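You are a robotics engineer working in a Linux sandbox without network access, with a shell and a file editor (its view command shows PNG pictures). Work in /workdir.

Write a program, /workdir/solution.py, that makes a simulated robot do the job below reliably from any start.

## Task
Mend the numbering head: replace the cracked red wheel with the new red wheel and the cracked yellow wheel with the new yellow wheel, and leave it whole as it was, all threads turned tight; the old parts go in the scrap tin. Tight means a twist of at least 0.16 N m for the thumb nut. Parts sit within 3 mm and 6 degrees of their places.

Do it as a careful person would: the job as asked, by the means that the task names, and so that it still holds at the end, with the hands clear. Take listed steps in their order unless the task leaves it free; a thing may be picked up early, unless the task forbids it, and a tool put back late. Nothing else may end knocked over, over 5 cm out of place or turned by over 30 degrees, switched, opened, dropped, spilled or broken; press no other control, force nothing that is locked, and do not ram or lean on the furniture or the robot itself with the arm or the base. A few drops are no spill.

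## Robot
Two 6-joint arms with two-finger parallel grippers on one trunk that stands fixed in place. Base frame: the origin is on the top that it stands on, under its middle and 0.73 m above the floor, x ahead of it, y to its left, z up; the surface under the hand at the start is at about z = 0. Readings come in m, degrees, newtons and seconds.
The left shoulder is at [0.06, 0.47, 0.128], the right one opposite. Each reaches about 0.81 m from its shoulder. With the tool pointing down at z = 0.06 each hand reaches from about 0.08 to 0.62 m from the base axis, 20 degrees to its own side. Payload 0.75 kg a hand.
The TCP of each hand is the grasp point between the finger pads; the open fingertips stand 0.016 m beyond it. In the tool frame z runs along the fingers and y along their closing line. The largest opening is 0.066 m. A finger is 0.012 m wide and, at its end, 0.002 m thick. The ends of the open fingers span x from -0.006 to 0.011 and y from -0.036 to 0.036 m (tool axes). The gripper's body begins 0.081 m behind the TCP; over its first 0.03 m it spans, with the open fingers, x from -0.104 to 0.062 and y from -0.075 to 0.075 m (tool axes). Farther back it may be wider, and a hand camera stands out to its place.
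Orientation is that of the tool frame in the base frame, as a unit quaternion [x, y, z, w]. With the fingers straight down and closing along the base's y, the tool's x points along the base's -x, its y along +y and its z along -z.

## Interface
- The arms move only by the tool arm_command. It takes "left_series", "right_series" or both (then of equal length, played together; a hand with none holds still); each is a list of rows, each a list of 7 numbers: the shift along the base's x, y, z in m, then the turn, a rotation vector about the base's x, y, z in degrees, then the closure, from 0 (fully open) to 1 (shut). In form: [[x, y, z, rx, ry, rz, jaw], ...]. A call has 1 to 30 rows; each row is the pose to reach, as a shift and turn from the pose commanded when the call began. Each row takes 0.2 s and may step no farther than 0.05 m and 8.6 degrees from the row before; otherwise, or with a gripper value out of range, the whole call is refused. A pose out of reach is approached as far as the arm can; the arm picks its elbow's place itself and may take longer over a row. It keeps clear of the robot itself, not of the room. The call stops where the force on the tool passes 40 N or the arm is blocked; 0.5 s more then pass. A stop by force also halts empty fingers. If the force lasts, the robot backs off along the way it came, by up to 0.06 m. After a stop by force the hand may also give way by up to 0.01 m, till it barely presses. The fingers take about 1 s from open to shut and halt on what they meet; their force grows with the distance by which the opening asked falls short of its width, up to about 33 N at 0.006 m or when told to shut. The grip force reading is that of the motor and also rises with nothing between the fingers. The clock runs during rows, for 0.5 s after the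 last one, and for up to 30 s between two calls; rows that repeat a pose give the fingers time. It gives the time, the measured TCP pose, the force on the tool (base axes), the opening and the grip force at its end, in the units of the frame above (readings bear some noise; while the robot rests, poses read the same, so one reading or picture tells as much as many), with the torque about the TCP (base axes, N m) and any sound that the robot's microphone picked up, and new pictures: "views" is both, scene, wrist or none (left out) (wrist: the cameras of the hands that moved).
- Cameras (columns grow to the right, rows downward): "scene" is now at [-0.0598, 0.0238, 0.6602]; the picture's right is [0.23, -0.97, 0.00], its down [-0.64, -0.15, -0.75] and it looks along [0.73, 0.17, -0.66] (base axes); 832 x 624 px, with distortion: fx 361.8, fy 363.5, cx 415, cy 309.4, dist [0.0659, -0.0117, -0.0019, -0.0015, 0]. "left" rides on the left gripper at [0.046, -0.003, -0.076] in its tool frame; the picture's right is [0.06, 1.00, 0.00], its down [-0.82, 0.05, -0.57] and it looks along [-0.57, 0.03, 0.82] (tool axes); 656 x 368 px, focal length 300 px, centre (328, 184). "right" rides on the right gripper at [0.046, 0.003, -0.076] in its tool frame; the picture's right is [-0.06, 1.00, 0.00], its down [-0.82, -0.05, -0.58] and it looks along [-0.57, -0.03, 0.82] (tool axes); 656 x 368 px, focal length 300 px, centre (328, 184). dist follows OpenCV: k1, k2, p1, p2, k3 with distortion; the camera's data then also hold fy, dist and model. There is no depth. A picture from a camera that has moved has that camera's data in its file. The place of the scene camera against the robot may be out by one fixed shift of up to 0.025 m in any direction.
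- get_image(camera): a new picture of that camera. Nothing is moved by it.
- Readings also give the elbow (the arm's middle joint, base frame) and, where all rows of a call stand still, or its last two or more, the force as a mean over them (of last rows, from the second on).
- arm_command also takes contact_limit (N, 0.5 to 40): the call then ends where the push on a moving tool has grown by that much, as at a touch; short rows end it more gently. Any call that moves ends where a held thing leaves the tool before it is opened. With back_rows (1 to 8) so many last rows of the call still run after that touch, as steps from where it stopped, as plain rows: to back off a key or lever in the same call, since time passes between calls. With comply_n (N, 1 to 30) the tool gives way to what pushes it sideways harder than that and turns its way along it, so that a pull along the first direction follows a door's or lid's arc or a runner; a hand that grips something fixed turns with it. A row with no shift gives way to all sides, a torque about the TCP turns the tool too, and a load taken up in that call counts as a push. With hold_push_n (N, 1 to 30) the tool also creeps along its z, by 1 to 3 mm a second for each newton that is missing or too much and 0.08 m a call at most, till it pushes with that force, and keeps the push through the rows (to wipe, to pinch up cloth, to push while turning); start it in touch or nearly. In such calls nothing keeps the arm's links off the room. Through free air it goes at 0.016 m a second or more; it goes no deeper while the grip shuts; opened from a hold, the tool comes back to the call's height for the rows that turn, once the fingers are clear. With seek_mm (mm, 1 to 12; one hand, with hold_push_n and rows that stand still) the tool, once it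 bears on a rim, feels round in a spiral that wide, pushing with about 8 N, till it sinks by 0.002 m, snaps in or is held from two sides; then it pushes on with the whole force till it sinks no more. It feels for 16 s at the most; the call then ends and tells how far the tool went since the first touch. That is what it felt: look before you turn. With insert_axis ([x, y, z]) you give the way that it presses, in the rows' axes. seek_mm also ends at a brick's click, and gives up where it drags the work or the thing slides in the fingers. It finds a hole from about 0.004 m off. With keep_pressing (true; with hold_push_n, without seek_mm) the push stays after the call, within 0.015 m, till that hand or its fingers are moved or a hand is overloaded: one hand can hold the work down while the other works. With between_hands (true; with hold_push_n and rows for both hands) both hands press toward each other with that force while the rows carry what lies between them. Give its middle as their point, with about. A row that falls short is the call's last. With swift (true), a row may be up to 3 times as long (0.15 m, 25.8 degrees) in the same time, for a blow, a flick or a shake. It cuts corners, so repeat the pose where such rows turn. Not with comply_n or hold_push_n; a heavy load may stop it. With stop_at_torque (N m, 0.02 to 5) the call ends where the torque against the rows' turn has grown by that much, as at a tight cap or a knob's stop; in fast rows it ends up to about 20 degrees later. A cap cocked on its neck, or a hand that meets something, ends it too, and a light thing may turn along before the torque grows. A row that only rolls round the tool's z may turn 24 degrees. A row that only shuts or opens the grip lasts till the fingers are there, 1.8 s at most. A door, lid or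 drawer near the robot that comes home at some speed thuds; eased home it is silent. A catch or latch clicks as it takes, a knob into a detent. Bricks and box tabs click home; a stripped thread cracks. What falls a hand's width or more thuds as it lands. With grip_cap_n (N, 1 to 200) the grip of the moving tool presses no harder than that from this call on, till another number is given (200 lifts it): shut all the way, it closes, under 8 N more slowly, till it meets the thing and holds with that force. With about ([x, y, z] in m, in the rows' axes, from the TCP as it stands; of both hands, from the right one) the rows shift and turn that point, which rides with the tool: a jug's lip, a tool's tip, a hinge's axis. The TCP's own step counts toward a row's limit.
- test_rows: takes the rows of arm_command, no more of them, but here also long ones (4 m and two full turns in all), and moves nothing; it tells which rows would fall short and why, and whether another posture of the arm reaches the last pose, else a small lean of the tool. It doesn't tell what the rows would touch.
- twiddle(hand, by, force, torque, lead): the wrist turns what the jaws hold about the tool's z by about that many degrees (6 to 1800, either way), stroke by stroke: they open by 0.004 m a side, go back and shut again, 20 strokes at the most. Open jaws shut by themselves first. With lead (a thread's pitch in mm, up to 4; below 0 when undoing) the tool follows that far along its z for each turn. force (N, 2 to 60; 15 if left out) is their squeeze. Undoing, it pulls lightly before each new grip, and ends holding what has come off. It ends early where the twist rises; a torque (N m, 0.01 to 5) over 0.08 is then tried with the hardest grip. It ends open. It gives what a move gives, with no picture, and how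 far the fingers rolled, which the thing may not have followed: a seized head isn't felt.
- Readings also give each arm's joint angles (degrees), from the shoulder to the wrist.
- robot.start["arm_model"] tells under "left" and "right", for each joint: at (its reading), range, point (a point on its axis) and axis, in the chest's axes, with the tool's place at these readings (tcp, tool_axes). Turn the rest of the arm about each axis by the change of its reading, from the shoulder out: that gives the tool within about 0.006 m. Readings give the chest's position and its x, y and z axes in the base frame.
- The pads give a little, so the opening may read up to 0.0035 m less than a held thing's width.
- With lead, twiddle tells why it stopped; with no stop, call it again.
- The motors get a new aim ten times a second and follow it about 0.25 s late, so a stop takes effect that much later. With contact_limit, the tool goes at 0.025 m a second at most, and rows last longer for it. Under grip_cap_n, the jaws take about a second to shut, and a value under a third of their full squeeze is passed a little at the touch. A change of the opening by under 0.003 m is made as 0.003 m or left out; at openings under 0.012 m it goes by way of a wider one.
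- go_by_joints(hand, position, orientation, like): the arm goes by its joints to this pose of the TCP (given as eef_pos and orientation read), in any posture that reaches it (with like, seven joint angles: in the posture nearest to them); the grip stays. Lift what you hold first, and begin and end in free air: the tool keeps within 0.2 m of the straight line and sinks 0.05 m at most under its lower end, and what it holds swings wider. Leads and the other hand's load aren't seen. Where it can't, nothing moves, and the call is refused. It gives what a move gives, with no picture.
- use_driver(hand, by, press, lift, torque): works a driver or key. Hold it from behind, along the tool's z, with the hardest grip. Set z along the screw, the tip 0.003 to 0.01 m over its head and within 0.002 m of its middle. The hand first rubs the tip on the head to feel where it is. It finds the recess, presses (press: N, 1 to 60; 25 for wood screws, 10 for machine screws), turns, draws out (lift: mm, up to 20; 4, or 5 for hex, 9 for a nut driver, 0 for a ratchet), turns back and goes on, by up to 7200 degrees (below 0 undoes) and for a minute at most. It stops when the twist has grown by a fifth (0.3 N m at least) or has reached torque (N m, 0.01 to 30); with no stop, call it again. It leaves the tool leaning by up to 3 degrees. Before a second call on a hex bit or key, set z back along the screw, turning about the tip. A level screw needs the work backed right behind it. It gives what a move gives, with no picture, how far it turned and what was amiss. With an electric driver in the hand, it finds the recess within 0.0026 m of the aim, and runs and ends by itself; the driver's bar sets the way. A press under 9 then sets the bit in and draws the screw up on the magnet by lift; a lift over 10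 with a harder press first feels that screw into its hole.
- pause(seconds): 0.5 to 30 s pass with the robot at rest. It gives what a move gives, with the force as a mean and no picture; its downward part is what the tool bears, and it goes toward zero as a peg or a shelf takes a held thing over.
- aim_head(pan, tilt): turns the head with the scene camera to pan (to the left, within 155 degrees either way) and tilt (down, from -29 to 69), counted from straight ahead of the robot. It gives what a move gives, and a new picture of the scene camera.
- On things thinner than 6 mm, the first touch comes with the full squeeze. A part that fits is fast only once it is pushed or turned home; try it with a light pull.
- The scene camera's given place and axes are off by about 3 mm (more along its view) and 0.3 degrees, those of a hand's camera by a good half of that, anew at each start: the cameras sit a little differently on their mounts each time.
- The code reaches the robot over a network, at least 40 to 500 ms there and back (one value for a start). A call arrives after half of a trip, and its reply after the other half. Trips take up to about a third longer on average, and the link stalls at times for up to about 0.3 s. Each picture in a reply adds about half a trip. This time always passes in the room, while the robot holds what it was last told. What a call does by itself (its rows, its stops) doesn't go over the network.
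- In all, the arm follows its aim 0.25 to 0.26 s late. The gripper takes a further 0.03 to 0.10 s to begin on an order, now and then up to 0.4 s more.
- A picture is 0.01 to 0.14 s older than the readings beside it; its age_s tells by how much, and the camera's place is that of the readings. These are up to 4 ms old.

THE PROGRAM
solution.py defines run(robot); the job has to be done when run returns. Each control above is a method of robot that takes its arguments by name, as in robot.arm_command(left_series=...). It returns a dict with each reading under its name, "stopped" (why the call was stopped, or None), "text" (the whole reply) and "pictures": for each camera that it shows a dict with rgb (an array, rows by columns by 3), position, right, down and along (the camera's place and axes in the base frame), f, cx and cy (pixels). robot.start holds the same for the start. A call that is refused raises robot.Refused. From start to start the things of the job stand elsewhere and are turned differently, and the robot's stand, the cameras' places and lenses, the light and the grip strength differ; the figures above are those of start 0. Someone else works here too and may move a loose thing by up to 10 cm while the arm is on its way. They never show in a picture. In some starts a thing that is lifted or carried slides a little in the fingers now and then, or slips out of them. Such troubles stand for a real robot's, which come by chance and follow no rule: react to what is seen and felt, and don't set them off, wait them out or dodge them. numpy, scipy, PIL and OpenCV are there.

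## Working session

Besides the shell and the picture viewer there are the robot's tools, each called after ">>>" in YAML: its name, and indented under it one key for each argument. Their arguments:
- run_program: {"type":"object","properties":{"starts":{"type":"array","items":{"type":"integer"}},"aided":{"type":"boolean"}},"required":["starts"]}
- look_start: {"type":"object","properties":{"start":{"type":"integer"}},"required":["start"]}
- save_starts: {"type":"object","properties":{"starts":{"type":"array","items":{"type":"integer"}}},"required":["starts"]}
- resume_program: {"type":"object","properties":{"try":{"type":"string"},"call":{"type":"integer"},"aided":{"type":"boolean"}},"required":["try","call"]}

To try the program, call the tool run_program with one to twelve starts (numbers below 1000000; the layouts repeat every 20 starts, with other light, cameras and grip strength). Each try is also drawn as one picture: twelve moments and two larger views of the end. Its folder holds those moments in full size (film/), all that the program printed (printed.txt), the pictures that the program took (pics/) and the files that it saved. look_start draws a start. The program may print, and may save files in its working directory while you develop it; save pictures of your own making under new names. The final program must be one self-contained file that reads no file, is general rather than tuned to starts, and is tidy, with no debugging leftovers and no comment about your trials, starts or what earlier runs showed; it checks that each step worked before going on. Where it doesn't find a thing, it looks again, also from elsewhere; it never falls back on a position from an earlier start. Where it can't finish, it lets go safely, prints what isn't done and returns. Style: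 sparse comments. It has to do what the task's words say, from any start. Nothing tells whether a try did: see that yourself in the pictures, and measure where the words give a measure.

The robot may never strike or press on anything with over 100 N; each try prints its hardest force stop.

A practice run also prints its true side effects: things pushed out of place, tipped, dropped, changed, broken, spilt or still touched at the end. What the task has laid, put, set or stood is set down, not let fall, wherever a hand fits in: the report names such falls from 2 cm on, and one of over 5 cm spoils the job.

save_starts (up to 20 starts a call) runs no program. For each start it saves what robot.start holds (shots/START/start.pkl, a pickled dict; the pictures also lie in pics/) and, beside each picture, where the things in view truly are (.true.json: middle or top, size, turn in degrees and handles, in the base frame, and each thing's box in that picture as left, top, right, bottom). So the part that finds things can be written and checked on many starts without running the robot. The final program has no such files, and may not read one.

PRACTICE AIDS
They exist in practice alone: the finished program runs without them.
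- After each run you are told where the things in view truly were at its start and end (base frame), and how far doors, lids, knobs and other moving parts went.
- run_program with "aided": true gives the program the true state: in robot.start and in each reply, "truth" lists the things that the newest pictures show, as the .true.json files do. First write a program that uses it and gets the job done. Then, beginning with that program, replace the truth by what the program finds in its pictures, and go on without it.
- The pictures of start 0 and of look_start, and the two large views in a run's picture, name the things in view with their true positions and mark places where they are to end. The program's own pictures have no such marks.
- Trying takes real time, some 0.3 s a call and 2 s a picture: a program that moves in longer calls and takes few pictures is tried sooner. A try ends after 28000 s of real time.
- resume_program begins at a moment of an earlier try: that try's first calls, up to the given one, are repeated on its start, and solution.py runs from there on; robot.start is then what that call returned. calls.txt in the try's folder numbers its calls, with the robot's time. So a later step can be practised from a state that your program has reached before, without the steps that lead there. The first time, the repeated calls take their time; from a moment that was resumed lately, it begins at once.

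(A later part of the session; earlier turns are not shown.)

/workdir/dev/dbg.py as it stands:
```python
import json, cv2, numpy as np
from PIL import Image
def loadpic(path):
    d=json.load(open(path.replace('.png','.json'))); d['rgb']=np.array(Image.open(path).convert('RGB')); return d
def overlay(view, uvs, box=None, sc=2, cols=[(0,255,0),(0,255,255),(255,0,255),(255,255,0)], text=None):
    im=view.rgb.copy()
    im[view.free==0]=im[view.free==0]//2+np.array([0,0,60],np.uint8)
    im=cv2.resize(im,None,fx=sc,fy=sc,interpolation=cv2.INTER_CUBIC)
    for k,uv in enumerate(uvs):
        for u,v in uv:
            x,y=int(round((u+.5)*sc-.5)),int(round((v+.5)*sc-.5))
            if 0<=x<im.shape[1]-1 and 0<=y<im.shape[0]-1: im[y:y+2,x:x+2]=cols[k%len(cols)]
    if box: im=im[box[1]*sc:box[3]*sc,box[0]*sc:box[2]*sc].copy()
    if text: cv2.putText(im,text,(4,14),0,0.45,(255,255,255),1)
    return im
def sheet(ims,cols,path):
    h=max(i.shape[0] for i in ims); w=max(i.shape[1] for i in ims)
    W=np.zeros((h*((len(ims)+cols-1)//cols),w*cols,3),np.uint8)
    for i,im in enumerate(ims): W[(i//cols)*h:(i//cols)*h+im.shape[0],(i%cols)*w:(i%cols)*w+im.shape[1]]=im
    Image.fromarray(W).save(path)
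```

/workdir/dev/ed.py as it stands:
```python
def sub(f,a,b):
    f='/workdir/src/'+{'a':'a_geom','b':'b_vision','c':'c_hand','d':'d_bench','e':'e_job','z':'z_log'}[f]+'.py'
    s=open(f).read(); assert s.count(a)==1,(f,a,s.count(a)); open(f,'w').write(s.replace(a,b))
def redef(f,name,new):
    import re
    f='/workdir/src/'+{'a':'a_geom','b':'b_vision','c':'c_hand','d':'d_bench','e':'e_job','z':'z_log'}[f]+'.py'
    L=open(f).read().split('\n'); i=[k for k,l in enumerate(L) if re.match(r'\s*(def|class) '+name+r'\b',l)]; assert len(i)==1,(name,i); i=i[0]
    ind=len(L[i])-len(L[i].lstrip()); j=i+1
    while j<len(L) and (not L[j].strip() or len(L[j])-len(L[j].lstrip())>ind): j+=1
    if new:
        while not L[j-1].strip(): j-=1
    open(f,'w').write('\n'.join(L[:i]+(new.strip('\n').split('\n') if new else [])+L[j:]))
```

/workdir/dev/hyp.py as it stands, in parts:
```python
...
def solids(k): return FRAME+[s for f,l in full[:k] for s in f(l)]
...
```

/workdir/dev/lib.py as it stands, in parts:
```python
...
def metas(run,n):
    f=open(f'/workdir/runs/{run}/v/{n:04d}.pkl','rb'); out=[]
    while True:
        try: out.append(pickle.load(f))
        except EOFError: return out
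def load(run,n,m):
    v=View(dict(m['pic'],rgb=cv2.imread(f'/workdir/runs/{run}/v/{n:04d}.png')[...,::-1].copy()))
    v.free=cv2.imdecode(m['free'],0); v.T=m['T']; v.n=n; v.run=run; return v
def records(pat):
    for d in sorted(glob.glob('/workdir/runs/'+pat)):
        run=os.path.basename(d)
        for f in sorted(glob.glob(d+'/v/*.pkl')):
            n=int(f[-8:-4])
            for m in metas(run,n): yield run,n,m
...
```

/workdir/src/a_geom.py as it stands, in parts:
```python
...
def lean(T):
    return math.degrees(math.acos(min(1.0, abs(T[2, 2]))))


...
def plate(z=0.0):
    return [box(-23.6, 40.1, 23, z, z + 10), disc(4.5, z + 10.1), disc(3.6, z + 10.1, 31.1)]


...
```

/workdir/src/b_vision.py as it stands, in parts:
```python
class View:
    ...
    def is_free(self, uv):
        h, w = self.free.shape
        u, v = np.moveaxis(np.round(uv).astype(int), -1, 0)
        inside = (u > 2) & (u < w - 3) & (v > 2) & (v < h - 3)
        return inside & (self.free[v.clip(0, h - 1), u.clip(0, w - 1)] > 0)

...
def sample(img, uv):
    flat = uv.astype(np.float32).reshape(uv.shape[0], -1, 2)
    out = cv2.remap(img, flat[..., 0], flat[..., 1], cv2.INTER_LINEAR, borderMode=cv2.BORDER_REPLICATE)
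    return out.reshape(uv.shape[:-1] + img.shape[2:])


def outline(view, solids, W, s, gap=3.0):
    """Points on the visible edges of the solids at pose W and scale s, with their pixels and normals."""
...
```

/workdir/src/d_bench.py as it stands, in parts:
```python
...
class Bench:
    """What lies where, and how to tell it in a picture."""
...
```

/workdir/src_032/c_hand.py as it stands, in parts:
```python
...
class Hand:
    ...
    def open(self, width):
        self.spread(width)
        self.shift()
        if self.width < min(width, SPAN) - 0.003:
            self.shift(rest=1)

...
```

```bash
cd /workdir; python - <<'E'
exec(open('dev/ed.py').read())
redef('b','agreement','''
def agreement(view, solids, W, s):
    """How well the picture's edges run along the outline of the solids."""
    _, uv, n = outline(view, solids, W, s, 1.0)
    c, d = n.T * view.is_free(uv)
    return float((sample(view.grain, uv) * np.c_[c * c - d * d, 2 * c * d]).sum() / max(c @ c + d @ d, len(uv) / 2))
''')
E
cat > dev/merit.py <<'E'
exec(open('dev/lib.py').read())
import itertools,collections
B=Bench(); P={p.name:p for p in B.parts}
L=[]
for o in pickle.load(open('/tmp/fp_plate0.pkl','rb')):
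    if o['lean']<65:
        v=load(o['run'],o['n'],[m for m in metas(o['run'],o['n']) if 'near' in m][0])
        L.append((round(o['q']+agreement(v,B.plate.solids,o['W'],o['s']),2),round(o['lean']),round(o['head']*1000),round(o['clear']*1000)))
print(sorted(set(L)))
out=collections.defaultdict(list)
for run,n,m in itertools.chain(records('030*'),records('02[0-9]_*'),records('01[4-9]_*')):
    if 'near' in m and m['q']>0.58 and m['name'] in P:
        v=load(run,n,m); part=P[m['name']]
        out[part.shape.__name__+' leaning'*(lean(m['W'])>15)].append((round(m['q']+agreement(v,part.solids,m['W'],m['s']),2),round(m['q'],2),run,n))
for k,L in out.items(): print(k,len(L),sorted(L)[:5])
E
python dev/merit.py
```

```text
[(0.85, 23, 338, 30), (0.89, 1, 16, 8), (0.91, 4, 40, 1), (0.96, 1, 76, 16), (0.96, 3, 43, -5), (0.97, 1, 30, -2), (0.99, 1, 43, 3), (1.0, 1, 42, -8), (1.04, 31, 29, 3), (1.05, 1, 25, -4), (1.05, 4, 50, 0), (1.06, 4, 32, -9), (1.06, 28, 80, 25), (1.08, 3, 41, -8), (1.1, 1, 166, 20), (1.11, 32, 321, 4), (1.13, 0, 34, -8), (1.14, 2, 37, -7), (1.15, 1, 40, -2), (1.19, 2, 187, 86), (1.21, 1, 21, -3), (1.21, 4, 31, -4), (1.25, 1, 36, -9), (1.26, 2, 234, 28), (1.27, 1, 234, 142), (1.29, 4, 43, -8), (1.29, 23, 29, -3), (1.3, 1, 223, 141), (1.31, 1, 219, 153), (1.31, 2, 12, -4), (1.32, 0, 238, 19), (1.34, 1, 200, 138), (1.37, 1, 206, 131), (1.4, 3, 107, 43), (1.41, 1, 13, -6), (1.41, 2, 216, 152), (1.44, 2, 219, 155), (1.45, 1, 217, 153), (1.48, 1, 18, 3), (1.49, 1, 221, 125), (1.49, 2, 18, 3), (1.49, 2, 218, 133), (1.5, 26, 205, 131), (1.54, 2, 149, 76), (1.57, 1, 179, 93), (1.57, 3, 213, 126), (1.59, 2, 133, 70), (1.61, 0, 210, 134), (1.66, 3, 92, 52), (1.66, 3, 148, 68), (1.67, 3, 210, 130), (1.67, 3, 230, 147)]
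wheel 503 [(1.18, 0.58, '028_start46', 70), (1.2, 0.58, '028_start46', 168), (1.21, 0.6, '028_start46', 148), (1.28, 0.86, '014_start1', 200), (1.35, 0.76, '020_start0', 155)]
wheel leaning 14 [(1.53, 0.77, '030_start42', 400), (1.57, 0.71, '020_start18', 552), (1.59, 0.73, '029_start22', 521), (1.59, 0.78, '020_start2', 385), (1.61, 0.79, '016_start12', 390)]
plate 66 [(1.37, 0.75, '021_start49', 483), (1.4, 0.74, '030_start42', 479), (1.45, 0.72, '021_start58', 459), (1.48, 0.79, '021_start49', 485), (1.48, 0.8, '029_start22', 582)]
nut 74 [(1.2, 0.6, '030_start47', 613), (1.52, 0.68, '015_start1', 396), (1.52, 0.73, '020_start13', 523), (1.55, 0.69, '020_start14', 447), (1.58, 0.7, '020_start18', 655)]
```

```bash
cd /workdir && cmp solution.py dev/final_033.py && wc -l solution.py src/*.py && diff -r src_033 src
```

```text
  1532 solution.py
   153 src/a_geom.py
   162 src/b_vision.py
   200 src/c_hand.py
   326 src/d_bench.py
   737 src/e_job.py
    64 src/z_log.py
  3174 total
diff -r src_033/b_vision.py src/b_vision.py
116,117c116,117
<     c, d = n.T
<     return float((sample(view.grain, uv) * np.c_[c * c - d * d, 2 * c * d]).sum(1).mean())
---
>     c, d = n.T * view.is_free(uv)
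>     return float((sample(view.grain, uv) * np.c_[c * c - d * d, 2 * c * d]).sum() / max(c @ c + d @ d, len(uv) / 2))
124c124
< def search(view, solids, W, s, radius, turns=(0,), paint=None, handicap=None, count=1, stance=pose()):
---
> def search(view, solids, W, s, radius, turns=(0,), paint=None, handicap=None, count=1, stances=(pose(),)):
128c128
<     handicap: gives what is taken off the score at each place. stance: how the solids rest on the plane."""
---
>     handicap: gives what is taken off the score at each place. stances: how the solids may rest on the plane."""
139c139
<     maps, poses = [], [W @ yawed(turn) @ stance for turn in turns]
---
>     maps, poses = [], [W @ yawed(turn) @ stance for turn in turns for stance in stances]
diff -r src_033/d_bench.py src/d_bench.py
23c23
<         self.overturned = self.on_rim = self.scrapped = False
---
>         self.overturned = self.on_edge = self.scrapped = False
35,36c35,36
<         self.at, self.on_rim = W, lean(W) > STANDS
<         self.overturned = overturned and not self.cracked and not self.on_rim
---
>         self.at, self.on_edge = W, lean(W) > STANDS
>         self.overturned = overturned and not self.cracked and not self.on_edge
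41,43c41,45
<     def stance(self, s):
<         """The pose in which it stands on its rim."""
<         return pose([-0.008, 0, self.width * MM * s / 2], rot([0, 90, 0]))
---
>     def stances(self, s):
>         """The poses in which it can stand on edge."""
>         turns = [rot(v) for v in ((0, 90, 0), (0, -90, 0), (90, 0, 0))][:3 if self.shape is plate else 1]
>         corners = self.solids[0].points * s
>         return [pose([*-R[:2] @ corners.mean(0), -(corners @ R[2]).min()], R) for R in turns]
60c62
<     return yawed(math.degrees(math.atan2(part.at[1, 2], part.at[0, 2])) + 18, W[:3, 3]) if part.on_rim else W
---
>     return yawed(math.degrees(math.atan2(part.at[1, 2], part.at[0, 2])) + 18, W[:3, 3]) if part.on_edge else W
222c224,225
<         turns, stance = (range(0, 360, 15), part.stance(self.s)) if part.on_rim else (range(0, part.period, 12), pose())
---
>         turns = range(0, 360, 15) if part.on_edge else range(0, part.period, 12)
>         stances = part.stances(self.s) if part.on_edge else [pose()]
224c227
<         found = search(view, part.solids, levelled(near), self.s, radius, turns, paint, unlikely, 4, stance)
---
>         found = search(view, part.solids, levelled(near), self.s, radius, turns, paint, unlikely, 4, stances)
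259c262
<         """The fit of a part that lies flat at a spot or, as a wheel may, leans on something there."""
---
>         """The fit of a part that lies flat at a spot or leans on something there."""
261,267c264,267
<         if part.shape is wheel:
<             tipped = [spot @ up(0.006) @ pose(R=rot(rot([0, 0, a]) @ [28, 0, 0])) @ yawed(b, [0, 0, -0.006])
<                       for a in range(0, 360, 45) for b in (0, 12, 24)]
<             leaning, better = self.refine(view, part, tipped, tilt=10)
<             if better > q + 0.08 and lean(leaning) > LEANS:
<                 return leaning, better
<         return W, q
---
>         tipped = [spot @ up(0.006) @ pose(R=rot(rot([0, 0, a]) @ [28, 0, 0])) @ yawed(b, [0, 0, -0.006])
>                   for a in range(0, 360, 45) for b in (-12, 0, 12)]
>         leaning, better = self.refine(view, part, tipped, tilt=10)
>         return (leaning, better) if better > q + 0.08 and lean(leaning) > LEANS else (W, q)
275c275
<         if part.shape is plate or self.astray(spot[:3, 3]) > 0:
---
>         if self.astray(spot[:3, 3]) > 0:
277c277,278
<         starts = [search(view, part.solids, spot, self.s, 0.025, range(a, a + 60, 15), stance=part.stance(self.s))[0][1]
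---
>         stances = part.stances(self.s)
>         starts = [search(view, part.solids, spot, self.s, 0.025, range(a, a + 60, 15), stances=stances)[0][1]
279c280
<         standing = max((fit(view, part.solids, start, self.s, (0.01, (10, 2, 2)), (8, 4, 2, 2), [0, 0, 0.008])
---
>         standing = max((fit(view, part.solids, start, self.s, (0.01, 5), (8, 4, 2, 2), [0, 0, 0.008])
diff -r src_033/e_job.py src/e_job.py
203c203
<         part.on_rim = not part.on_rim and part.shape is not plate
---
>         part.on_edge = not part.on_edge
220c220
<         if twin and not part.on_rim and is_cracked(view, W, self.s):
---
>         if twin and not part.on_edge and is_cracked(view, W, self.s):
303c303
<         hand.part, hand.full, part.at, part.on_rim = part, hand.width, None, False
---
>         hand.part, hand.full, part.at, part.on_edge = part, hand.width, None, False
```

```bash
cd /workdir && cat src/d_bench.py
```

```text
# Hue, its spread and the least saturation, all against the baize.
RED, YELLOW, BLUE, BRASS = (25, 35, 0.6), (92, 44, 0.4), (-128, 40, 0.3), (80, 48, 0.3)
LEANS, STANDS = 15, 65


class Part:
    """A part of the head; lengths are design mm."""

    def __init__(self, name, shape, seat, colour=None, cracked=False):
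        self.name, self.shape, self.seat, self.colour, self.cracked = name, shape, seat, colour, cracked
        self.solids = shape()
        self.over = up(max(solid.points[:, 2].max() for solid in self.solids)) @ pose(R=DOWN)
        # Width between the pads, the fingertips' height and place, points on the top face, grips, symmetry.
        self.width, self.tips, self.x, self.face, self.grips, self.period = {
            wheel: (41.85, 3.5, 0, circle(16, 11.5, 14), range(-162, 180, 36), 36),
            plate: (46, 2.5, 6, circle(14, 10, 10), (180, 0), 360),
            nut: (26.9, 5.5, 0, circle(8.5, 16, 10), range(-162, 180, 36), 1)}[shape]
        self.level, self.turn = seat, 0.0
        self.at = None
        self.oriented = True
        self.overturned = self.on_edge = self.scrapped = False

    @property
    def seated(self):
        return self.shape is nut or abs(self.level - self.seat) < PITCH / 2 and abs(self.turn) < 3.8

    def seen_at(self, W, overturned):
        """Keeps count of a wheel's digits as long as it has not been moved."""
        if self.shape is wheel and self.at is not None:
            turn = wrap(heading(W) - heading(self.at))
            W = W @ yawed(wrap(turn, 36) - turn)
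            self.oriented &= apart(W, self.at) < 0.02 and abs(wrap(turn, 36)) < 11
        self.at, self.on_edge = W, lean(W) > STANDS
        self.overturned = overturned and not self.cracked and not self.on_edge

    def grip(self, yaw, s):
        return down(yaw, [self.x * MM * s, 0, self.tips * MM + TIP])

    def stances(self, s):
        """The poses in which it can stand on edge."""
        turns = [rot(v) for v in ((0, 90, 0), (0, -90, 0), (90, 0, 0))][:3 if self.shape is plate else 1]
        corners = self.solids[0].points * s
        return [pose([*-R[:2] @ corners.mean(0), -(corners @ R[2]).min()], R) for R in turns]

    def opening(self, s):
        return self.width * MM * s + (0.013 if self.shape is nut else 0.018)


def tin(length, width):
    """The four walls of the tin."""
    section = ((0, 21), (1.2, 21), (5, 3.5), (1.5, 0))
    ends = [[[i * (length / 2 - a), j * (width / 2 - 9), z] for a, z in section for j in (-1, 1)] for i in (-1, 1)]
    sides = [[[i * (length / 2 - 9), j * (width / 2 - a), z] for a, z in section for i in (-1, 1)] for j in (-1, 1)]
    return [Solid(points) for points in ends + sides]


def flattened(part):
    """A part that leans on something or stands on its rim is taken as if it lay flat, a little lower."""
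    W = up(-0.003 * (lean(part.at) > LEANS)) @ levelled(part.at, [0, 0, 0.006])
    return yawed(math.degrees(math.atan2(part.at[1, 2], part.at[0, 2])) + 18, W[:3, 3]) if part.on_edge else W


def glyph(digit):
    img = cv2.putText(np.zeros((120, 120), np.uint8), str(digit), (20, 100), cv2.FONT_HERSHEY_SIMPLEX, 3.5, 255, 10)
    if digit == 1:
        cv2.line(img, (38, 100), (80, 100), 255, 10)
    x, y, w, h = cv2.boundingRect(img)
    img = cv2.resize(img[y:y + h, x:x + w], (26, 37), interpolation=cv2.INTER_AREA)
    return cv2.GaussianBlur(np.pad(img, 4).astype(np.float32), (0, 0), 1.5)


def read_digits(view, W, s):
    """The wheel's pose with its 9 toward x, how well the digits match, and the lead over the next reading."""
    u, z = np.mgrid[7.2:-7.3:-0.25, 0:11.6:0.25]
    glyphs = [[ink * glyph(digit) for digit in range(10)] for ink in (1, -1)]
    score, total = np.zeros((2, 10)), 1e-6
    for face in range(10):
        F = W @ yawed(36 * (face + 1))
        X = apply(F, np.dstack([0 * u + 20.9, u, z]) * MM * s)
        eye, uv = view.T[:3, 3] - X.mean((0, 1)), view.pixels(X)
        weight = F[:3, 0] @ eye / np.linalg.norm(eye) - 0.15
        if weight > 0 and view.is_free(uv).all():
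            patch = sample(view.rgb, uv)[..., :2].mean(2).astype(np.float32)
            match = [[cv2.matchTemplate(patch, g, cv2.TM_CCOEFF_NORMED).max() for g in row] for row in glyphs]
            score += weight * np.roll(match, -face, 1)
            total += weight
    score = score.max(0) / total
    second, best = np.sort(score)[-2:]
    return W @ yawed(-36 * score.argmax()), best, best - second


def face_map(view, W, s):
    """A grid on a wheel's top face, as complex numbers, and its pixels."""
    x, y = np.mgrid[-25:25:0.25, -25:25:0.25]
    return x + 1j * y, view.pixels(apply(W, np.dstack([x, y, 0 * x + 11.55]) * MM * s))


def is_cracked(view, W, s):
    grid, uv = face_map(view, W, s)
    red = sample(view.rgb, uv)[..., 0].copy()
    face = (np.abs(np.abs(grid) - 15.8) < 3) & view.is_free(uv)
    lines = (red < 0.85 * cv2.medianBlur(red, 17) - 3) & face
    log('  crack', lines.sum() / (face.sum() + 1))
    return lines.sum() > 0.015 * face.sum()


def squared(view, W, s):
    """A wheel's pose, turned so that its ten sides run along the edges in the picture."""
    grid, uv = face_map(view, W, s)
    gx, gy = np.gradient(cv2.GaussianBlur(sample(view.tone, uv), (0, 0), 2), axis=(0, 1))
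    g = ((gx + 1j * gy) ** 2).sum(2)
    radial = np.real(g * np.conj(grid) ** 2) > 0.6 * np.abs(g * grid ** 2)
    g = g[(np.abs(np.abs(grid) - 21.2) < 1.6) & radial & view.is_free(uv)]
    return W @ yawed(np.angle((np.sqrt(np.abs(g)) * np.exp(5j * np.angle(g))).sum(), deg=True) / 10)


class Bench:
    """What lies where, and how to tell it in a picture."""

    def __init__(self):
        self.s = 0.96
        self.white = Part('white wheel', wheel, 30)
        self.old_red = Part('cracked red wheel', wheel, 30 + PITCH, RED, cracked=True)
        self.blue = Part('blue wheel', wheel, 30 + 2 * PITCH, BLUE)
        self.old_yellow = Part('cracked yellow wheel', wheel, 30 + 3 * PITCH, YELLOW, cracked=True)
        self.plate = Part('end plate', plate, 85.3)
        self.nut = Part('thumb nut', nut, 95.3, BRASS)
        self.red = Part('red wheel', wheel, self.old_red.seat, RED)
        self.yellow = Part('yellow wheel', wheel, self.old_yellow.seat, YELLOW)
        self.red.oriented = self.yellow.oriented = False
        self.stack = [self.white, self.old_red, self.blue, self.old_yellow, self.plate, self.nut]
        self.parts = self.stack + [self.red, self.yellow]
        self.board = self.half = self.head = self.tin = None
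        self.tin_size = np.array([128, 86])

    def on_shaft(self, level, turn=0.0):
        return self.head @ yawed(turn, [0, 0, level * MM * self.s])

    def on_board(self, xy, yaw=0.0):
        return yawed(yaw, [xy[0], xy[1], self.head[2, 3]])

    def head_solids(self, count=None):
        return FRAME + [solid for part in self.stack[:count]
                        for solid in part.shape(part.seat if part.seated else part.level)]

    def place(self, part):
        return self.on_shaft(part.level, part.turn) if part in self.stack else flattened(part)

    def board_points(self, margin, step):
        x, y = (np.arange(margin - half, half - margin, step) for half in self.half)
        return apply(self.board, [[a, b, 0] for a in x for b in y])

    def beyond(self, points):
        """How far points lie outside the board."""
        return (np.abs(apply(inv(self.board), points)[..., :2]) - self.half).max(-1)

    def astray(self, points):
        """How far points lie outside the board and the bare table before it, between the arms' feet."""
        table = np.maximum(self.beyond(points + [0.15, 0, 0]), np.abs(points[..., 1]) - 0.31)
        return np.minimum(self.beyond(points), table)

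    def blank(self, view, solids, W):
        """Takes solids out of what is searched in a picture."""
        uv = view.pixels(apply(W, np.vstack([solid.points for solid in solids]) * self.s))
        view.cover(cv2.convexHull(uv.clip(-9000, 9000).astype(np.float32))[:, 0])

    def in_tin(self, W):
        return bool((np.abs((inv(self.tin) @ W)[:2, 3]) < self.tin_size * MM / 2 - 0.008).all())

    def clearance(self, points, without=None):
        """The least distance of each set of points from the things on the board.

        Low down beside and behind the board, where other things stand, it is taken to be next to none."""
        things = [(self.head, self.s, FRAME), (self.tin, 1, tin(*self.tin_size))]
        things += [(self.on_shaft(part.level) if part in self.stack else part.at, self.s, part.solids[:1])
                   for part in self.parts if part is not without]
        leeway = np.interp(points[..., 2] - self.head[2, 3], (0.06, 0.13), (0.025, 0.11))
        gap = leeway - self.astray(points)
        gap = np.maximum(gap, 0.004 + gap / 20)
        for W, s, solids in things:
            if W is not None:
                local = apply(inv(W), points)
                for solid in solids:
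                    out = np.maximum(solid.points.min(0) * s - local, local - solid.points.max(0) * s)
                    gap = np.minimum(gap, np.linalg.norm(out.clip(0), axis=-1) + out.max(-1).clip(max=0))
        return gap.min(-1)

    def paint(self, view, part):
        """A picture that is 1 where the view has the part's colour. Brass may glare white."""
        _, red, yellow = cv2.split((view.tone - view.median_tone(self.board_points(0.02, 0.015))).astype(np.float32))
        if part.colour is None:
            return (4 - 10 * np.hypot(red, yellow)).clip(0, 1)
        hue, spread, least = part.colour
        off = np.abs(wrap(np.degrees(np.arctan2(yellow, red)) - hue))
        match = ((spread - off) / 10).clip(0, 1) * (2 * np.hypot(red, yellow) / least - 1).clip(0, 1)
        return np.maximum(match, (part.colour is BRASS) & (view.rgb[..., :2].min(2) > 215))

    def find_board(self, view):
        x, y = np.mgrid[0.08:0.62:0.002, -0.7:0.7:0.002]
        tone = cv2.GaussianBlur(sample(view.tone, view.pixels(np.dstack([x, y, 0 * x + 0.006]))), (0, 0), 1)
        warm, near = tone[..., 1] + tone[..., 2], (abs(x - 0.33) < 0.15) & (abs(y) < 0.55)
        off = tone - np.median(tone[near & (warm < np.percentile(warm[near], 40))], 0)
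        grey = (np.hypot(off[..., 1], off[..., 2]) < 0.11) & (abs(off[..., 0]) < 0.6)
        grey = cv2.morphologyEx(grey.astype(np.uint8), cv2.MORPH_OPEN, np.ones((9, 9), np.uint8))
        count, label, stats, _ = cv2.connectedComponentsWithStats(grey)
        if count < 2 or stats[1:, 4].max() < 12000:
            return False
        baize = label == 1 + stats[1:, 4].argmax()
        middle, size, yaw = cv2.minAreaRect(np.c_[x[baize], y[baize]].astype(np.float32) * 1000)
        self.board = yawed(yaw + 90 * (size[0] < size[1]), [middle[0] * MM, middle[1] * MM, 0.006])
        self.half = np.sort(size)[::-1] * MM / 2 + 0.008
        return True

    def places(self, view, part, near, radius):
        """Likely places of a loose part in a picture, the likeliest first."""
        def unlikely(points):
            return np.interp(self.astray(points), (0.015, 0.05, 0.13, 0.15), (0, 0.3, 0.3, 1))

        others = [other.at for other in self.parts if other is not part and other.at is not None]
        for other in self.stack:
            self.blank(view, other.solids, self.on_shaft(other.level))
        turns = range(0, 360, 15) if part.on_edge else range(0, part.period, 12)
        stances = part.stances(self.s) if part.on_edge else [pose()]
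        paint = self.paint(view, part), part.face * MM * self.s
        found = search(view, part.solids, levelled(near), self.s, radius, turns, paint, unlikely, 4, stances)
        log('  places', part.name, [(round(a, 2), show(W)[:2]) for a, W in found])
        return [W for score, W in found if score > 0.15 and all(apart(W, other) > 0.025 for other in others)]

    def coloured(self, view, part, W):
        uv = view.pixels(apply(W, part.face * MM * self.s))
        free = view.is_free(uv)
        return (sample(self.paint(view, part), uv) * free).sum() > 0.5 * free.sum()

    def lacks_hub(self, view, part, W):
        """Whether a coloured wheel shows its plain underside."""
        hub, face = (view.median_tone(apply(W, ring * MM * self.s)) for ring in (circle(7.3, 13.6), part.face))
        return part.shape is wheel and part.colour is not None and np.hypot(*(hub - face)[1:]) < 0.13

    def shows_collar(self, view, part, W):
        """Whether the mouth of the nut's bore stands above its knurled body."""
        if part.shape is not nut:
            return False
        flush, raised = (agreement(view, part.solids[2:], W @ up(z), self.s) for z in (0, 0.0036))
        log('  collar', raised - flush)
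        return raised > flush + 0.12

    def refine(self, view, part, starts, tilt=2.0):
        """The best fit of a loose part from several first guesses."""
        pivot = [0, 0, 0.01]
        W, _ = max((fit(view, part.solids, start, self.s, (0.015, (tilt, tilt, 10)), (8, 4, 2), pivot)
                    for start in starts), key=quality)
        return self.polish(view, part, W, 0.01, tilt / 2, pivot)

    def polish(self, view, part, W, shift, tilt, pivot=(0, 0, 0)):
        W, turn = (squared(view, W, self.s), 0.05) if part.shape is wheel and lean(W) < STANDS else (W, 10)
        solids = part.solids[::2] if self.lacks_hub(view, part, W) else part.solids
        return fit(view, solids, W, self.s, (shift, (tilt, tilt, turn)), (3, 2, 2), pivot)

    def lying(self, view, part, spot):
        """The fit of a part that lies flat at a spot or leans on something there."""
        W, q = self.refine(view, part, [spot @ yawed(a) for a in (-12, -6, 0, 6, 12, 18)])
        tipped = [spot @ up(0.006) @ pose(R=rot(rot([0, 0, a]) @ [28, 0, 0])) @ yawed(b, [0, 0, -0.006])
                  for a in range(0, 360, 45) for b in (-12, 0, 12)]
        leaning, better = self.refine(view, part, tipped, tilt=10)
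        return (leaning, better) if better > q + 0.08 and lean(leaning) > LEANS else (W, q)

    def resting(self, view, part, spot):
        """The fit of a part that lies at a spot or stands there on its rim."""
        def merit(result):
            return quality(result) + agreement(view, part.solids, result[0], self.s)

        lying = self.lying(view, part, spot)
        if self.astray(spot[:3, 3]) > 0:
            return lying
        stances = part.stances(self.s)
        starts = [search(view, part.solids, spot, self.s, 0.025, range(a, a + 60, 15), stances=stances)[0][1]
                  for a in range(0, 360, 60)]
        standing = max((fit(view, part.solids, start, self.s, (0.01, 5), (8, 4, 2, 2), [0, 0, 0.008])
                        for start in starts), key=merit)
        return standing if quality(standing) > 0.68 and merit(standing) > max(merit(lying) + 0.1, 1.2) else lying

    def recognise(self, view, part, near, radius):
        """The pose of a loose part in a hand's picture, or None. Among other things the match has to be better."""
        for guess in self.places(view, part, near, radius):
            W, q = self.resting(view, part, yawed(heading(guess), [*guess[:2, 3], near[2, 3]]))
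            trace(view, part.name, part.solids, W, self.s, q, near=near)
            clear = q > 0.58 and (self.astray(W[:3, 3]) < 0.015 or q + agreement(view, part.solids, W, self.s) > 1.33)
            if clear and self.coloured(view, part, W) and -0.03 < W[2, 3] - self.head[2, 3] < 0.05:
                return W
        return None

    def see_on_shaft(self, view, part, levels):
        """Measures how high and how turned a part sits on the shaft; False if it is not there."""
        play = 0.0007, 0.0007, 0.004
        starts = [self.on_shaft(level, part.turn + turn) for level in levels for turn in (-10, 0, 10)]
        W, _ = max((fit(view, part.solids, start, self.s, (play, (0.5, 0.5, 8)), (8, 4, 2)) for start in starts),
                   key=quality)
        W, q = self.polish(view, part, W, play, 0.5)
        trace(view, part.name, part.solids, W, self.s, q)
        if q < 0.48 or apart(W, self.head) > 0.004 or not (part is self.nut or self.coloured(view, part, W)):
            return False
        part.level = (W[2, 3] - self.head[2, 3]) / MM / self.s
        part.turn = wrap(heading(W) - heading(self.head), part.period)
        log('  on shaft', part.name, part.level, part.turn, apart(W, self.head) / MM)
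        return True

    def find_tin(self, view):
        """Finds the tin anywhere on the board, and its size."""
        def barred(points):
            return (self.beyond(points) > -0.02) | (np.linalg.norm(points - self.head[:3, 3], axis=-1) < 0.1)

        self.blank(view, self.head_solids(), self.head)
        middle = self.on_board(self.board[:2, 3], heading(self.board))
        found = search(view, tin(*self.tin_size), middle, 1, 0.35, range(0, 180, 10), handicap=barred, count=5)
        log('  places tin', [(round(a, 2), show(W)[:2]) for a, W in found])
        sizes = [(length, width) for length in (120, 128, 136) for width in (80, 86, 92)]
        fits = [(*fit(view, tin(*size), start, 1, ((0.01, 0.01, 0.001), (0.5, 0.5, 4)), (3, 2)), score, size)
                for score, start in found for size in sizes]
        W, q, score, size = max(fits, key=lambda entry: entry[1] + entry[2])
        trace(view, 'tin', tin(*size), W, 1, q)
        if q + score < 1.08:
            return False
        self.tin, self.tin_size = levelled(W), np.array(size)
        return True
```

```bash
cd /workdir && sed -n 1,380p src/e_job.py
```

```text
CRUISE = 0.165
THREAD_TOP = 102.5
STROKE = 156
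PUSH = 7
TIGHT = 0.16
PATIENCE = 6


class Job(Bench):
    def __init__(self, robot):
        super().__init__()
        self.robot = robot
        self.hands = [Hand(robot, side) for side in ('left', 'right')]
        self.worker = self.doubt = self.trouble = None
        self.offset = np.zeros(3)
        self.shunned, self.foiled = [], []
        self.surveyed = self.inspected = self.tight = False

    # Moving about

    def cruise(self):
        return CRUISE + (0.01 if self.head is None else self.head[2, 3])

    def park(self, hand):
        if not hand.parked:
            hand.rise(self.cruise())
            hand.go(down(np.clip(hand.twist(hand.T), -120, 120), [0.28, hand.shoulder[1], 0.27]))
            hand.parked = True

    def set_out(self, hand):
        hand.parked = False
        hand.rise(self.cruise())
        if not hand.anchored:
            hand.anchor()
        if not hand.calibrated and hand.part is None:
            hand.calibrate()

    def travel(self, hand, goal):
        """Takes a hand to above the goal, clear of the head, with the other hand out of its way."""
        for other in self.hands:
            if other is not hand:
                self.park(other)
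        hand.parked = False
        goal = pose([*goal[:2, 3], max(self.cruise(), goal[2, 3])], goal)
        if apart(goal, hand.T) > 0.01 or abs(hand.twist(goal) - hand.twist(hand.T)) > 10:
            self.set_out(hand)
            hand.go(goal)

    def glance(self, hand, goal):
        """A picture of what lies under the goal, taken from the side so that the held part does not hide it."""
        hand.rise(self.cruise())
        self.travel(hand, min((goal @ pose([0, y, 0]) for y in (-0.09, 0.09)),
                              key=lambda T: abs(hand.lack(T) + 0.15) + (abs(hand.twist(T)) > 165)))
        return self.see_held(hand)

    def easiest(self, hand, tools, opening, without=None):
        """Of some poses for the tool, the number of the one with room that needs least roll, and its room."""
        rooms = self.clearance(np.array([apply(hand.within_reach(T), gripper(opening)) for T in tools]), without)
        twists = np.array([hand.twist(T) for T in tools])
        rooms[np.abs(twists) > 160] = -1
        for bad in self.foiled:
            alike = np.array([apart(T, bad) < 0.02 and abs(T[:3, 1] @ bad[:3, 1]) > 0.9 for T in tools])
            rooms[alike] = rooms[alike].clip(max=-0.003)
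        best = int(np.argmax(rooms.clip(max=0.02) - 1e-6 * np.abs(twists - hand.twist(hand.T))))
        return best, rooms[best]

    def reacher(self, hand, W, slack=0.005):
        """The hand itself if it reaches a place, else the one that comes nearest."""
        tool = down(0, W[:3, 3] + [0, 0, 0.02])
        return hand if hand.lack(tool) < slack else min(self.hands, key=lambda other: other.lack(tool))

    # Looking

    def overviews(self):
        """Scene pictures from several aims of the head, with both arms out of the way."""
        for pan, tilt in ((0, 55), (20, 48), (-20, 60)):
            for hand in self.hands:
                self.park(hand)
            view = View(self.robot.aim_head(pan=pan, tilt=tilt)['pictures']['scene'])
            view.T = pose(self.offset) @ view.T
            keep(view, name='scene')
            yield view

    def spot_head(self, view):
        level = self.board if self.head is None else self.on_board(self.board[:2, 3], heading(self.board))
        score, W = search(view, self.head_solids(), level, self.s, 0.25, range(0, 360, 9),
                          handicap=lambda points: self.beyond(points) > 0)[0]
        trace(view, 'head', self.head_solids(), W, self.s, score)
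        if score > 0.33:
            self.head = W
        return score > 0.33

    def note_head(self, view, fits, trust):
        """Takes the best of some fits as the head's pose, and its axis as upright."""
        hand = self.worker
        W, q = max(fits, key=quality)
        trace(view, 'head', self.head_solids(5), W, self.s, q)
        if q < 0.55:
            raise Trouble('the head is not where it was')
        seen = inv(view.T) @ W
        hand.level(W[:3, 2], trust)
        view.T = hand.T @ hand.mount
        self.head = levelled(view.T @ seen, [0, 0, 0.1 * self.s])
        log('    head', show(self.head), 'skew', rotvec(hand.skew))
        return view

    def catch_head(self):
        """Measures the head while the tilt of the hand's readings is still unknown."""
        view, solids = self.worker.look(), self.head_solids()
        tilts = [pose(R=rot([x, y, 0])) for x, y in ((0, 0), (3, 0), (-3, 0), (0, 3), (0, -3))]
        starts = [search(view, solids, self.head @ tilt, self.s, 0.06, range(-12, 13, 4))[0][1] for tilt in tilts]
        return self.note_head(view, [fit(view, solids, start, self.s, (0.02, 6), (12, 8, 4, 2), [0, 0, 0.1 * self.s])
                                     for start in starts], 1.0)

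    def track_head(self, view, radius, unsure=0):
        """Fits of the head near its last place, with up to so many of its topmost parts left out."""
        turns = np.arange(-round(radius / 0.01), round(radius / 0.01) + 1) * 2.5
        for count in range(max(len(self.stack[:5]) - unsure, 0), len(self.stack[:5]) + 1):
            solids = self.head_solids(count)
            for start in self.head, search(view, solids, self.head, self.s, radius, turns)[0][1]:
                yield fit(view, solids, start, self.s, (0.005, 1.5), (8, 4, 2), [0, 0, 0.1 * self.s])

    def see_head(self, radius=0.008, unsure=0):
        view = self.worker.look()
        return self.note_head(view, self.track_head(view, radius, unsure), 0.3 if unsure else 0.7)

    def find_head(self, see):
        """Brings the empty hand over the head to see it; failing that, looks for it from afar first."""
        hand, views = self.worker, self.overviews()
        while True:
            hand.spread(SPAN)
            hand.rise(self.cruise())
            self.travel(hand, down(hand.bearing(self.head) + 20, self.head[:3, 3]))
            try:
                return see()
            except Trouble:
                if not any(self.spot_head(view) for view in views):
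                    raise

    def survey(self):
        if not any(self.find_board(view) and self.spot_head(view) for view in self.overviews()):
            raise Trouble('the head is not in sight')
        coarse = self.head
        self.gauge()
        self.offset = self.offset + self.head[:3, 3] - coarse[:3, 3]
        self.board = pose(self.head[:3, 3] - coarse[:3, 3]) @ self.board
        for view in self.overviews():
            for part in (self.red, self.yellow):
                part.at = next(iter(self.places(view, part, self.on_board(self.board[:2, 3]), 0.5)), part.at)
            if self.find_tin(view) and self.red.at is not None and self.yellow.at is not None:
                self.surveyed = True
                return
        raise Trouble('the tin or a new wheel is not in sight')

    def gauge(self):
        """Measures the head's scale from two pictures half a turn of the wrist apart."""
        def ray(view):
            return view.T[:3, 3], self.on_shaft(100)[:3, 3] - view.T[:3, 3]

        hand = self.worker = min(self.hands, key=lambda hand: hand.lack(down(0, self.on_shaft(160)[:3, 3])))
        self.find_head(self.catch_head)
        hand.settle(down(hand.bearing(self.head) + 20, self.on_shaft(160)[:3, 3]), 0.004, 0.008, 2, tries=2)
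        a, u = ray(self.see_head())
        hand.roll(-180)
        b, v = ray(self.catch_head())
        factor = (b - a) @ (u - v) / ((u - v) @ (u - v))
        log('GAUGE', self.s * factor, (a + factor * u - b - factor * v) / MM)
        if not 0.85 < self.s * factor < 1.1:
            raise Trouble('the size of the head could not be measured')
        self.s *= factor
        self.head[:3, 3] = b + factor * v - [0, 0, 0.1 * self.s]

    def guesses(self, part):
        """Where to look for a loose part: where it was, where the scene camera sees its like, all over the board."""
        if part.at is not None:
            yield part.at
        for W in self.places(next(self.overviews()), part, self.on_board(self.board[:2, 3]), 0.5):
            if W[0, 3] > 0.08 and all(apart(W, pose(hand.shoulder)) > 0.14 for hand in self.hands):
                yield W
        last = self.head if part.at is None else part.at
        yield from sorted((self.on_board(p) for p in self.board_points(0.05, 0.14)), key=lambda W: apart(W, last))

    def locate(self, hand, part):
        """Searches until a hand's camera has a loose part; returns that hand."""
        for guess in self.guesses(part):
            for _ in range(2):
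                finder = self.reacher(hand, guess)
                yaw = finder.bearing(guess) + np.clip(finder.twist(finder.T), -150, 150)
                height = self.cruise() + 0.08 * (self.astray(guess[:3, 3]) > 0.02)
                finder.spread(SPAN)
                finder.rise(height)
                self.travel(finder, down(yaw, [*guess[:2, 3], height]) @ pose([0.025, 0, 0]))
                view = finder.look()
                W = self.recognise(view, part, self.on_board(guess[:2, 3]), 0.12)
                if W is None:
                    break
                if apart(W, guess) < 0.03:
                    part.seen_at(W, self.lacks_hub(view, part, W))
                    return finder
                guess = W
        part.on_edge = not part.on_edge
        raise Trouble(f'the {part.name} is nowhere to be seen')

    def sight(self, hand, part):
        """Measures a part once more from close by."""
        if part in self.stack:
            if not self.see_on_shaft(self.see_head(), part, [part.level]):
                raise Trouble(f'the {part.name} is not on the shaft')
            return
        view = hand.look()
        start = part.at if lean(part.at) > LEANS else levelled(part.at)
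        starts = start, search(view, part.solids, start, self.s, 0.012)[0][1]
        W, q = self.refine(view, part, starts, tilt=6 if lean(part.at) > LEANS else 2)
        trace(view, part.name, part.solids, W, self.s, q)
        if q < 0.5 or not self.coloured(view, part, W):
            raise Trouble(f'the {part.name} is not where it was')
        twin = {self.red: self.old_red, self.yellow: self.old_yellow}.get(part)
        if twin and not part.on_edge and is_cracked(view, W, self.s):
            twin.at, twin.scrapped, part.at, part.oriented = W, False, None, False
            raise Trouble(f'the {twin.name} lies in place of the {part.name}')
        part.seen_at(W, self.lacks_hub(view, part, W) or self.shows_collar(view, part, W))

    def orient(self, hand, part):
        """Reads the digits on a wheel's rim from a slant."""
        tools = [down(a, part.at[:3, 3] + [0, 0, 0.075]) @ pose([0.09, 0, 0]) for a in range(0, 360, 30)]
        tools = [T for T in tools if self.beyond(T[:3, 3]) < 0.01] or tools
        for _ in range(min(3, len(tools))):
            tool = tools.pop(self.easiest(hand, tools, SPAN + 0.02)[0])
            self.travel(hand, tool)
            hand.go(tool)
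            view = hand.look()
            start = search(view, part.solids, levelled(part.at), self.s, 0.02)[0][1]
            W, q = fit(view, part.solids, start, self.s, (0.01, (2, 2, 1)), (6, 3, 2))
            W, match, lead = read_digits(view, W, self.s)
            trace(view, part.name, part.solids, W, self.s, q)
            log('  digits', match, lead)
            if q < 0.5:
                raise Trouble(f'the {part.name} is not where it was')
            if match > 0.55 and lead > 0.08:
                part.at = part.at @ yawed(36 * round(wrap(heading(W) - heading(part.at)) / 36))
                part.oriented = True
                return
        raise Trouble(f'the digits of the {part.name} cannot be read')

    def see_tin(self, view):
        """Measures the tin in a hand's picture; if it is not there, looks for it from afar and returns False."""
        solids = tin(*self.tin_size)
        score, W = search(view, solids, self.tin, 1, 0.025, range(-6, 7, 2))[0]
        W, q = fit(view, solids, W, 1, ((0.01, 0.01, 0.004), (1.5, 1.5, 3)))
        trace(view, 'tin', solids, W, 1, q)
        log('  tin score', score)
        if q + score > 1.0:
            self.tin = self.on_board(W[:2, 3], heading(W))
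        elif not any(self.find_tin(view) for view in self.overviews()):
            raise Trouble('the tin is not in sight')
        return q + score > 1.0

    def see_held(self, hand):
        """Measures how the part sits in the fingers; returns the picture with the part blanked out."""
        view, part = hand.look(), hand.part
        pivot = [0, 0, 0.01]
        slid = [pose([x, 0, z]) @ hand.taken for x, z in ((0, 0), (0.004, 0), (-0.004, 0), (0, 0.004))]
        W, q = max((fit(view, part.solids, hand.T @ H, self.s, (0.004, (0.2, 0.2, 3)), (10, 5, 3), pivot)
                    for H in slid), key=quality)
        swung = [hand.T @ pose([0, 0, 0.01], rot([0, a, 0])) @ up(-0.01) @ inv(hand.T) @ W for a in (-14, 0, 14)]
        loose, better = max((fit(view, part.solids, start, self.s, (0.005, 10), (12, 6, 3), pivot) for start in swung),
                            key=quality)
        log('  held', show(pose(R=DOWN) @ inv(hand.T) @ W), 'loose q%.2f' % better, show(pose(R=DOWN) @ inv(hand.T) @ loose))
        if better > q + 0.04 and lean(inv(W) @ loose) > 3:
            W, q = loose, better
        trace(view, 'held ' + part.name, part.solids, W, self.s, q)
        if q > 0.45:
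            hand.hold = inv(hand.T) @ W
        self.blank(view, part.solids, W)
        return view

    # Taking and putting down

    def grasp(self, hand, part, yaw):
        """Comes down on a part, looking on the way, and shuts the fingers on it."""
        log('== grasp', part.name, hand.side, yaw)
        grip = part.grip(yaw, self.s)
        hand.spread(part.opening(self.s))
        self.travel(hand, self.place(part) @ grip)
        self.foiled.append(self.place(part) @ grip)
        if part in self.stack:
            self.sight(hand, part)
        for height, tol in ((0.05, 0.008), (0.018, 0.003)):
            if hand.T[2, 3] > (self.place(part) @ grip)[2, 3] + 1.5 * height:
                hand.settle(up(height) @ self.place(part) @ grip, tol, 0.3 * height, 3, tries=3)
                self.sight(hand, part)
        hand.settle(up(0.001) @ self.place(part) @ grip, ztol=0.0015)
        self.clasp(hand, part, part.at if part.at is not None and lean(part.at) > LEANS else self.place(part), grip)

    def clasp(self, hand, part, W, grip):
        hand.shut(40 if part is self.nut else 28)
        if abs(hand.width - part.width * MM * self.s) > 0.0035:
            raise Trouble(f'the fingers missed the {part.name}')
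        seen = inv(hand.T) @ W
        hand.hold = hand.taken = pose(seen[:3, 3] * [1, 0, 1], rot([0, swing(seen), 0]) @ grip[:3, :3].T)
        hand.part, hand.full, part.at, part.on_edge = part, hand.width, None, False
        self.foiled.clear()
        log('  taken', show(pose(R=DOWN) @ hand.hold))

    def fitting(self, part):
        """The grips with which the fingers pass the guide pin and the wrist has room."""
        yaws = (162, -162, 18, -18) if part.shape is wheel else part.grips
        return [yaw for yaw in yaws if abs(self.worker.twist(self.head @ part.grip(yaw, self.s))) < 150]

    def height(self):
        """The level of the worker's part, in design mm."""
        return ((self.worker.T @ self.worker.hold)[2, 3] - self.head[2, 3]) / MM / self.s

    def draw(self, level=SHAFT_TOP + 8, step=0.008):
        """Draws the held part up the shaft, too gently to lift the block; False if it holds fast."""
        hand, start = self.worker, self.height()
        line = hand.read[:2, 3].copy()
        for _ in range(30):
            if self.height() > level:
                return True
            hand.shift([*(line - hand.read[:2, 3]) / 3, step if self.height() < start + 7 else 0.014])
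            if self.height() > SHAFT_TOP + 8 and hand.part in self.stack:
                self.stack.remove(hand.part)
            if hand.force[2] < -6.5:
                hand.shift([0, 0, -step])
                break
        return False

    def take_off(self, part):
        """Lifts a part a little, rocks it so that the one below does not cling to it, and draws it off."""
        if part is self.nut:
            return self.unscrew()
        hand, self.doubt = self.worker, part
        self.grasp(hand, part, min(self.fitting(part), key=lambda yaw: abs(
            hand.twist(self.head @ part.grip(yaw, self.s)) - hand.twist(hand.T))))
        part.oriented = part.seated or part.shape is not wheel
        if self.draw(self.height() + 3, 0.006):
            hand.wobble(4)
        if not self.draw():
            raise Trouble(f'the {part.name} sticks on the shaft')

    def get(self, hand, part):
        """Brings a loose part into the hand, by way of a free spot where it cannot be gripped as needed."""
        for _ in range(4):
            finder = self.locate(hand, part)
            if part.cracked and self.in_tin(part.at):
                return
            yaw = self.working_grip(hand, part) if finder is hand else None
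            self.grasp(finder, part, self.any_grip(finder, part) if yaw is None else yaw)
            if part.overturned:
                finder = self.turn_over(finder)
            elif yaw is not None:
                return
            self.put_aside(finder, hand)
        raise Trouble(f'the {part.name} cannot be gripped as needed')

    def working_grip(self, hand, part):
        """A grip in which the part can go straight to its place, or None."""
        if lean(part.at) > LEANS or part.overturned:
            return None
        if not part.cracked:
            if hand.lack(self.place(part) @ part.grip(0, self.s)) > 0.005:
                return None
            if not part.oriented:
                self.orient(hand, part)
        yaw, room = self.best_grip(hand, part, part.grips if part.cracked else self.fitting(part))
        return yaw if room > 0.006 else None

    def any_grip(self, hand, part):
        W, axis = self.place(part), part.at[:3, 2]
        across = sorted(part.grips, key=lambda yaw: abs((W @ part.grip(yaw, self.s))[:3, 1] @ axis))
        yaw, room = self.best_grip(hand, part, across[:2] if lean(part.at) > LEANS else across)
        if room < -0.004:
            raise Trouble(f'there is no room to grip the {part.name}')
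        return yaw

    def best_grip(self, hand, part, yaws):
        best, room = self.easiest(hand, [self.place(part) @ part.grip(yaw, self.s) for yaw in yaws],
```

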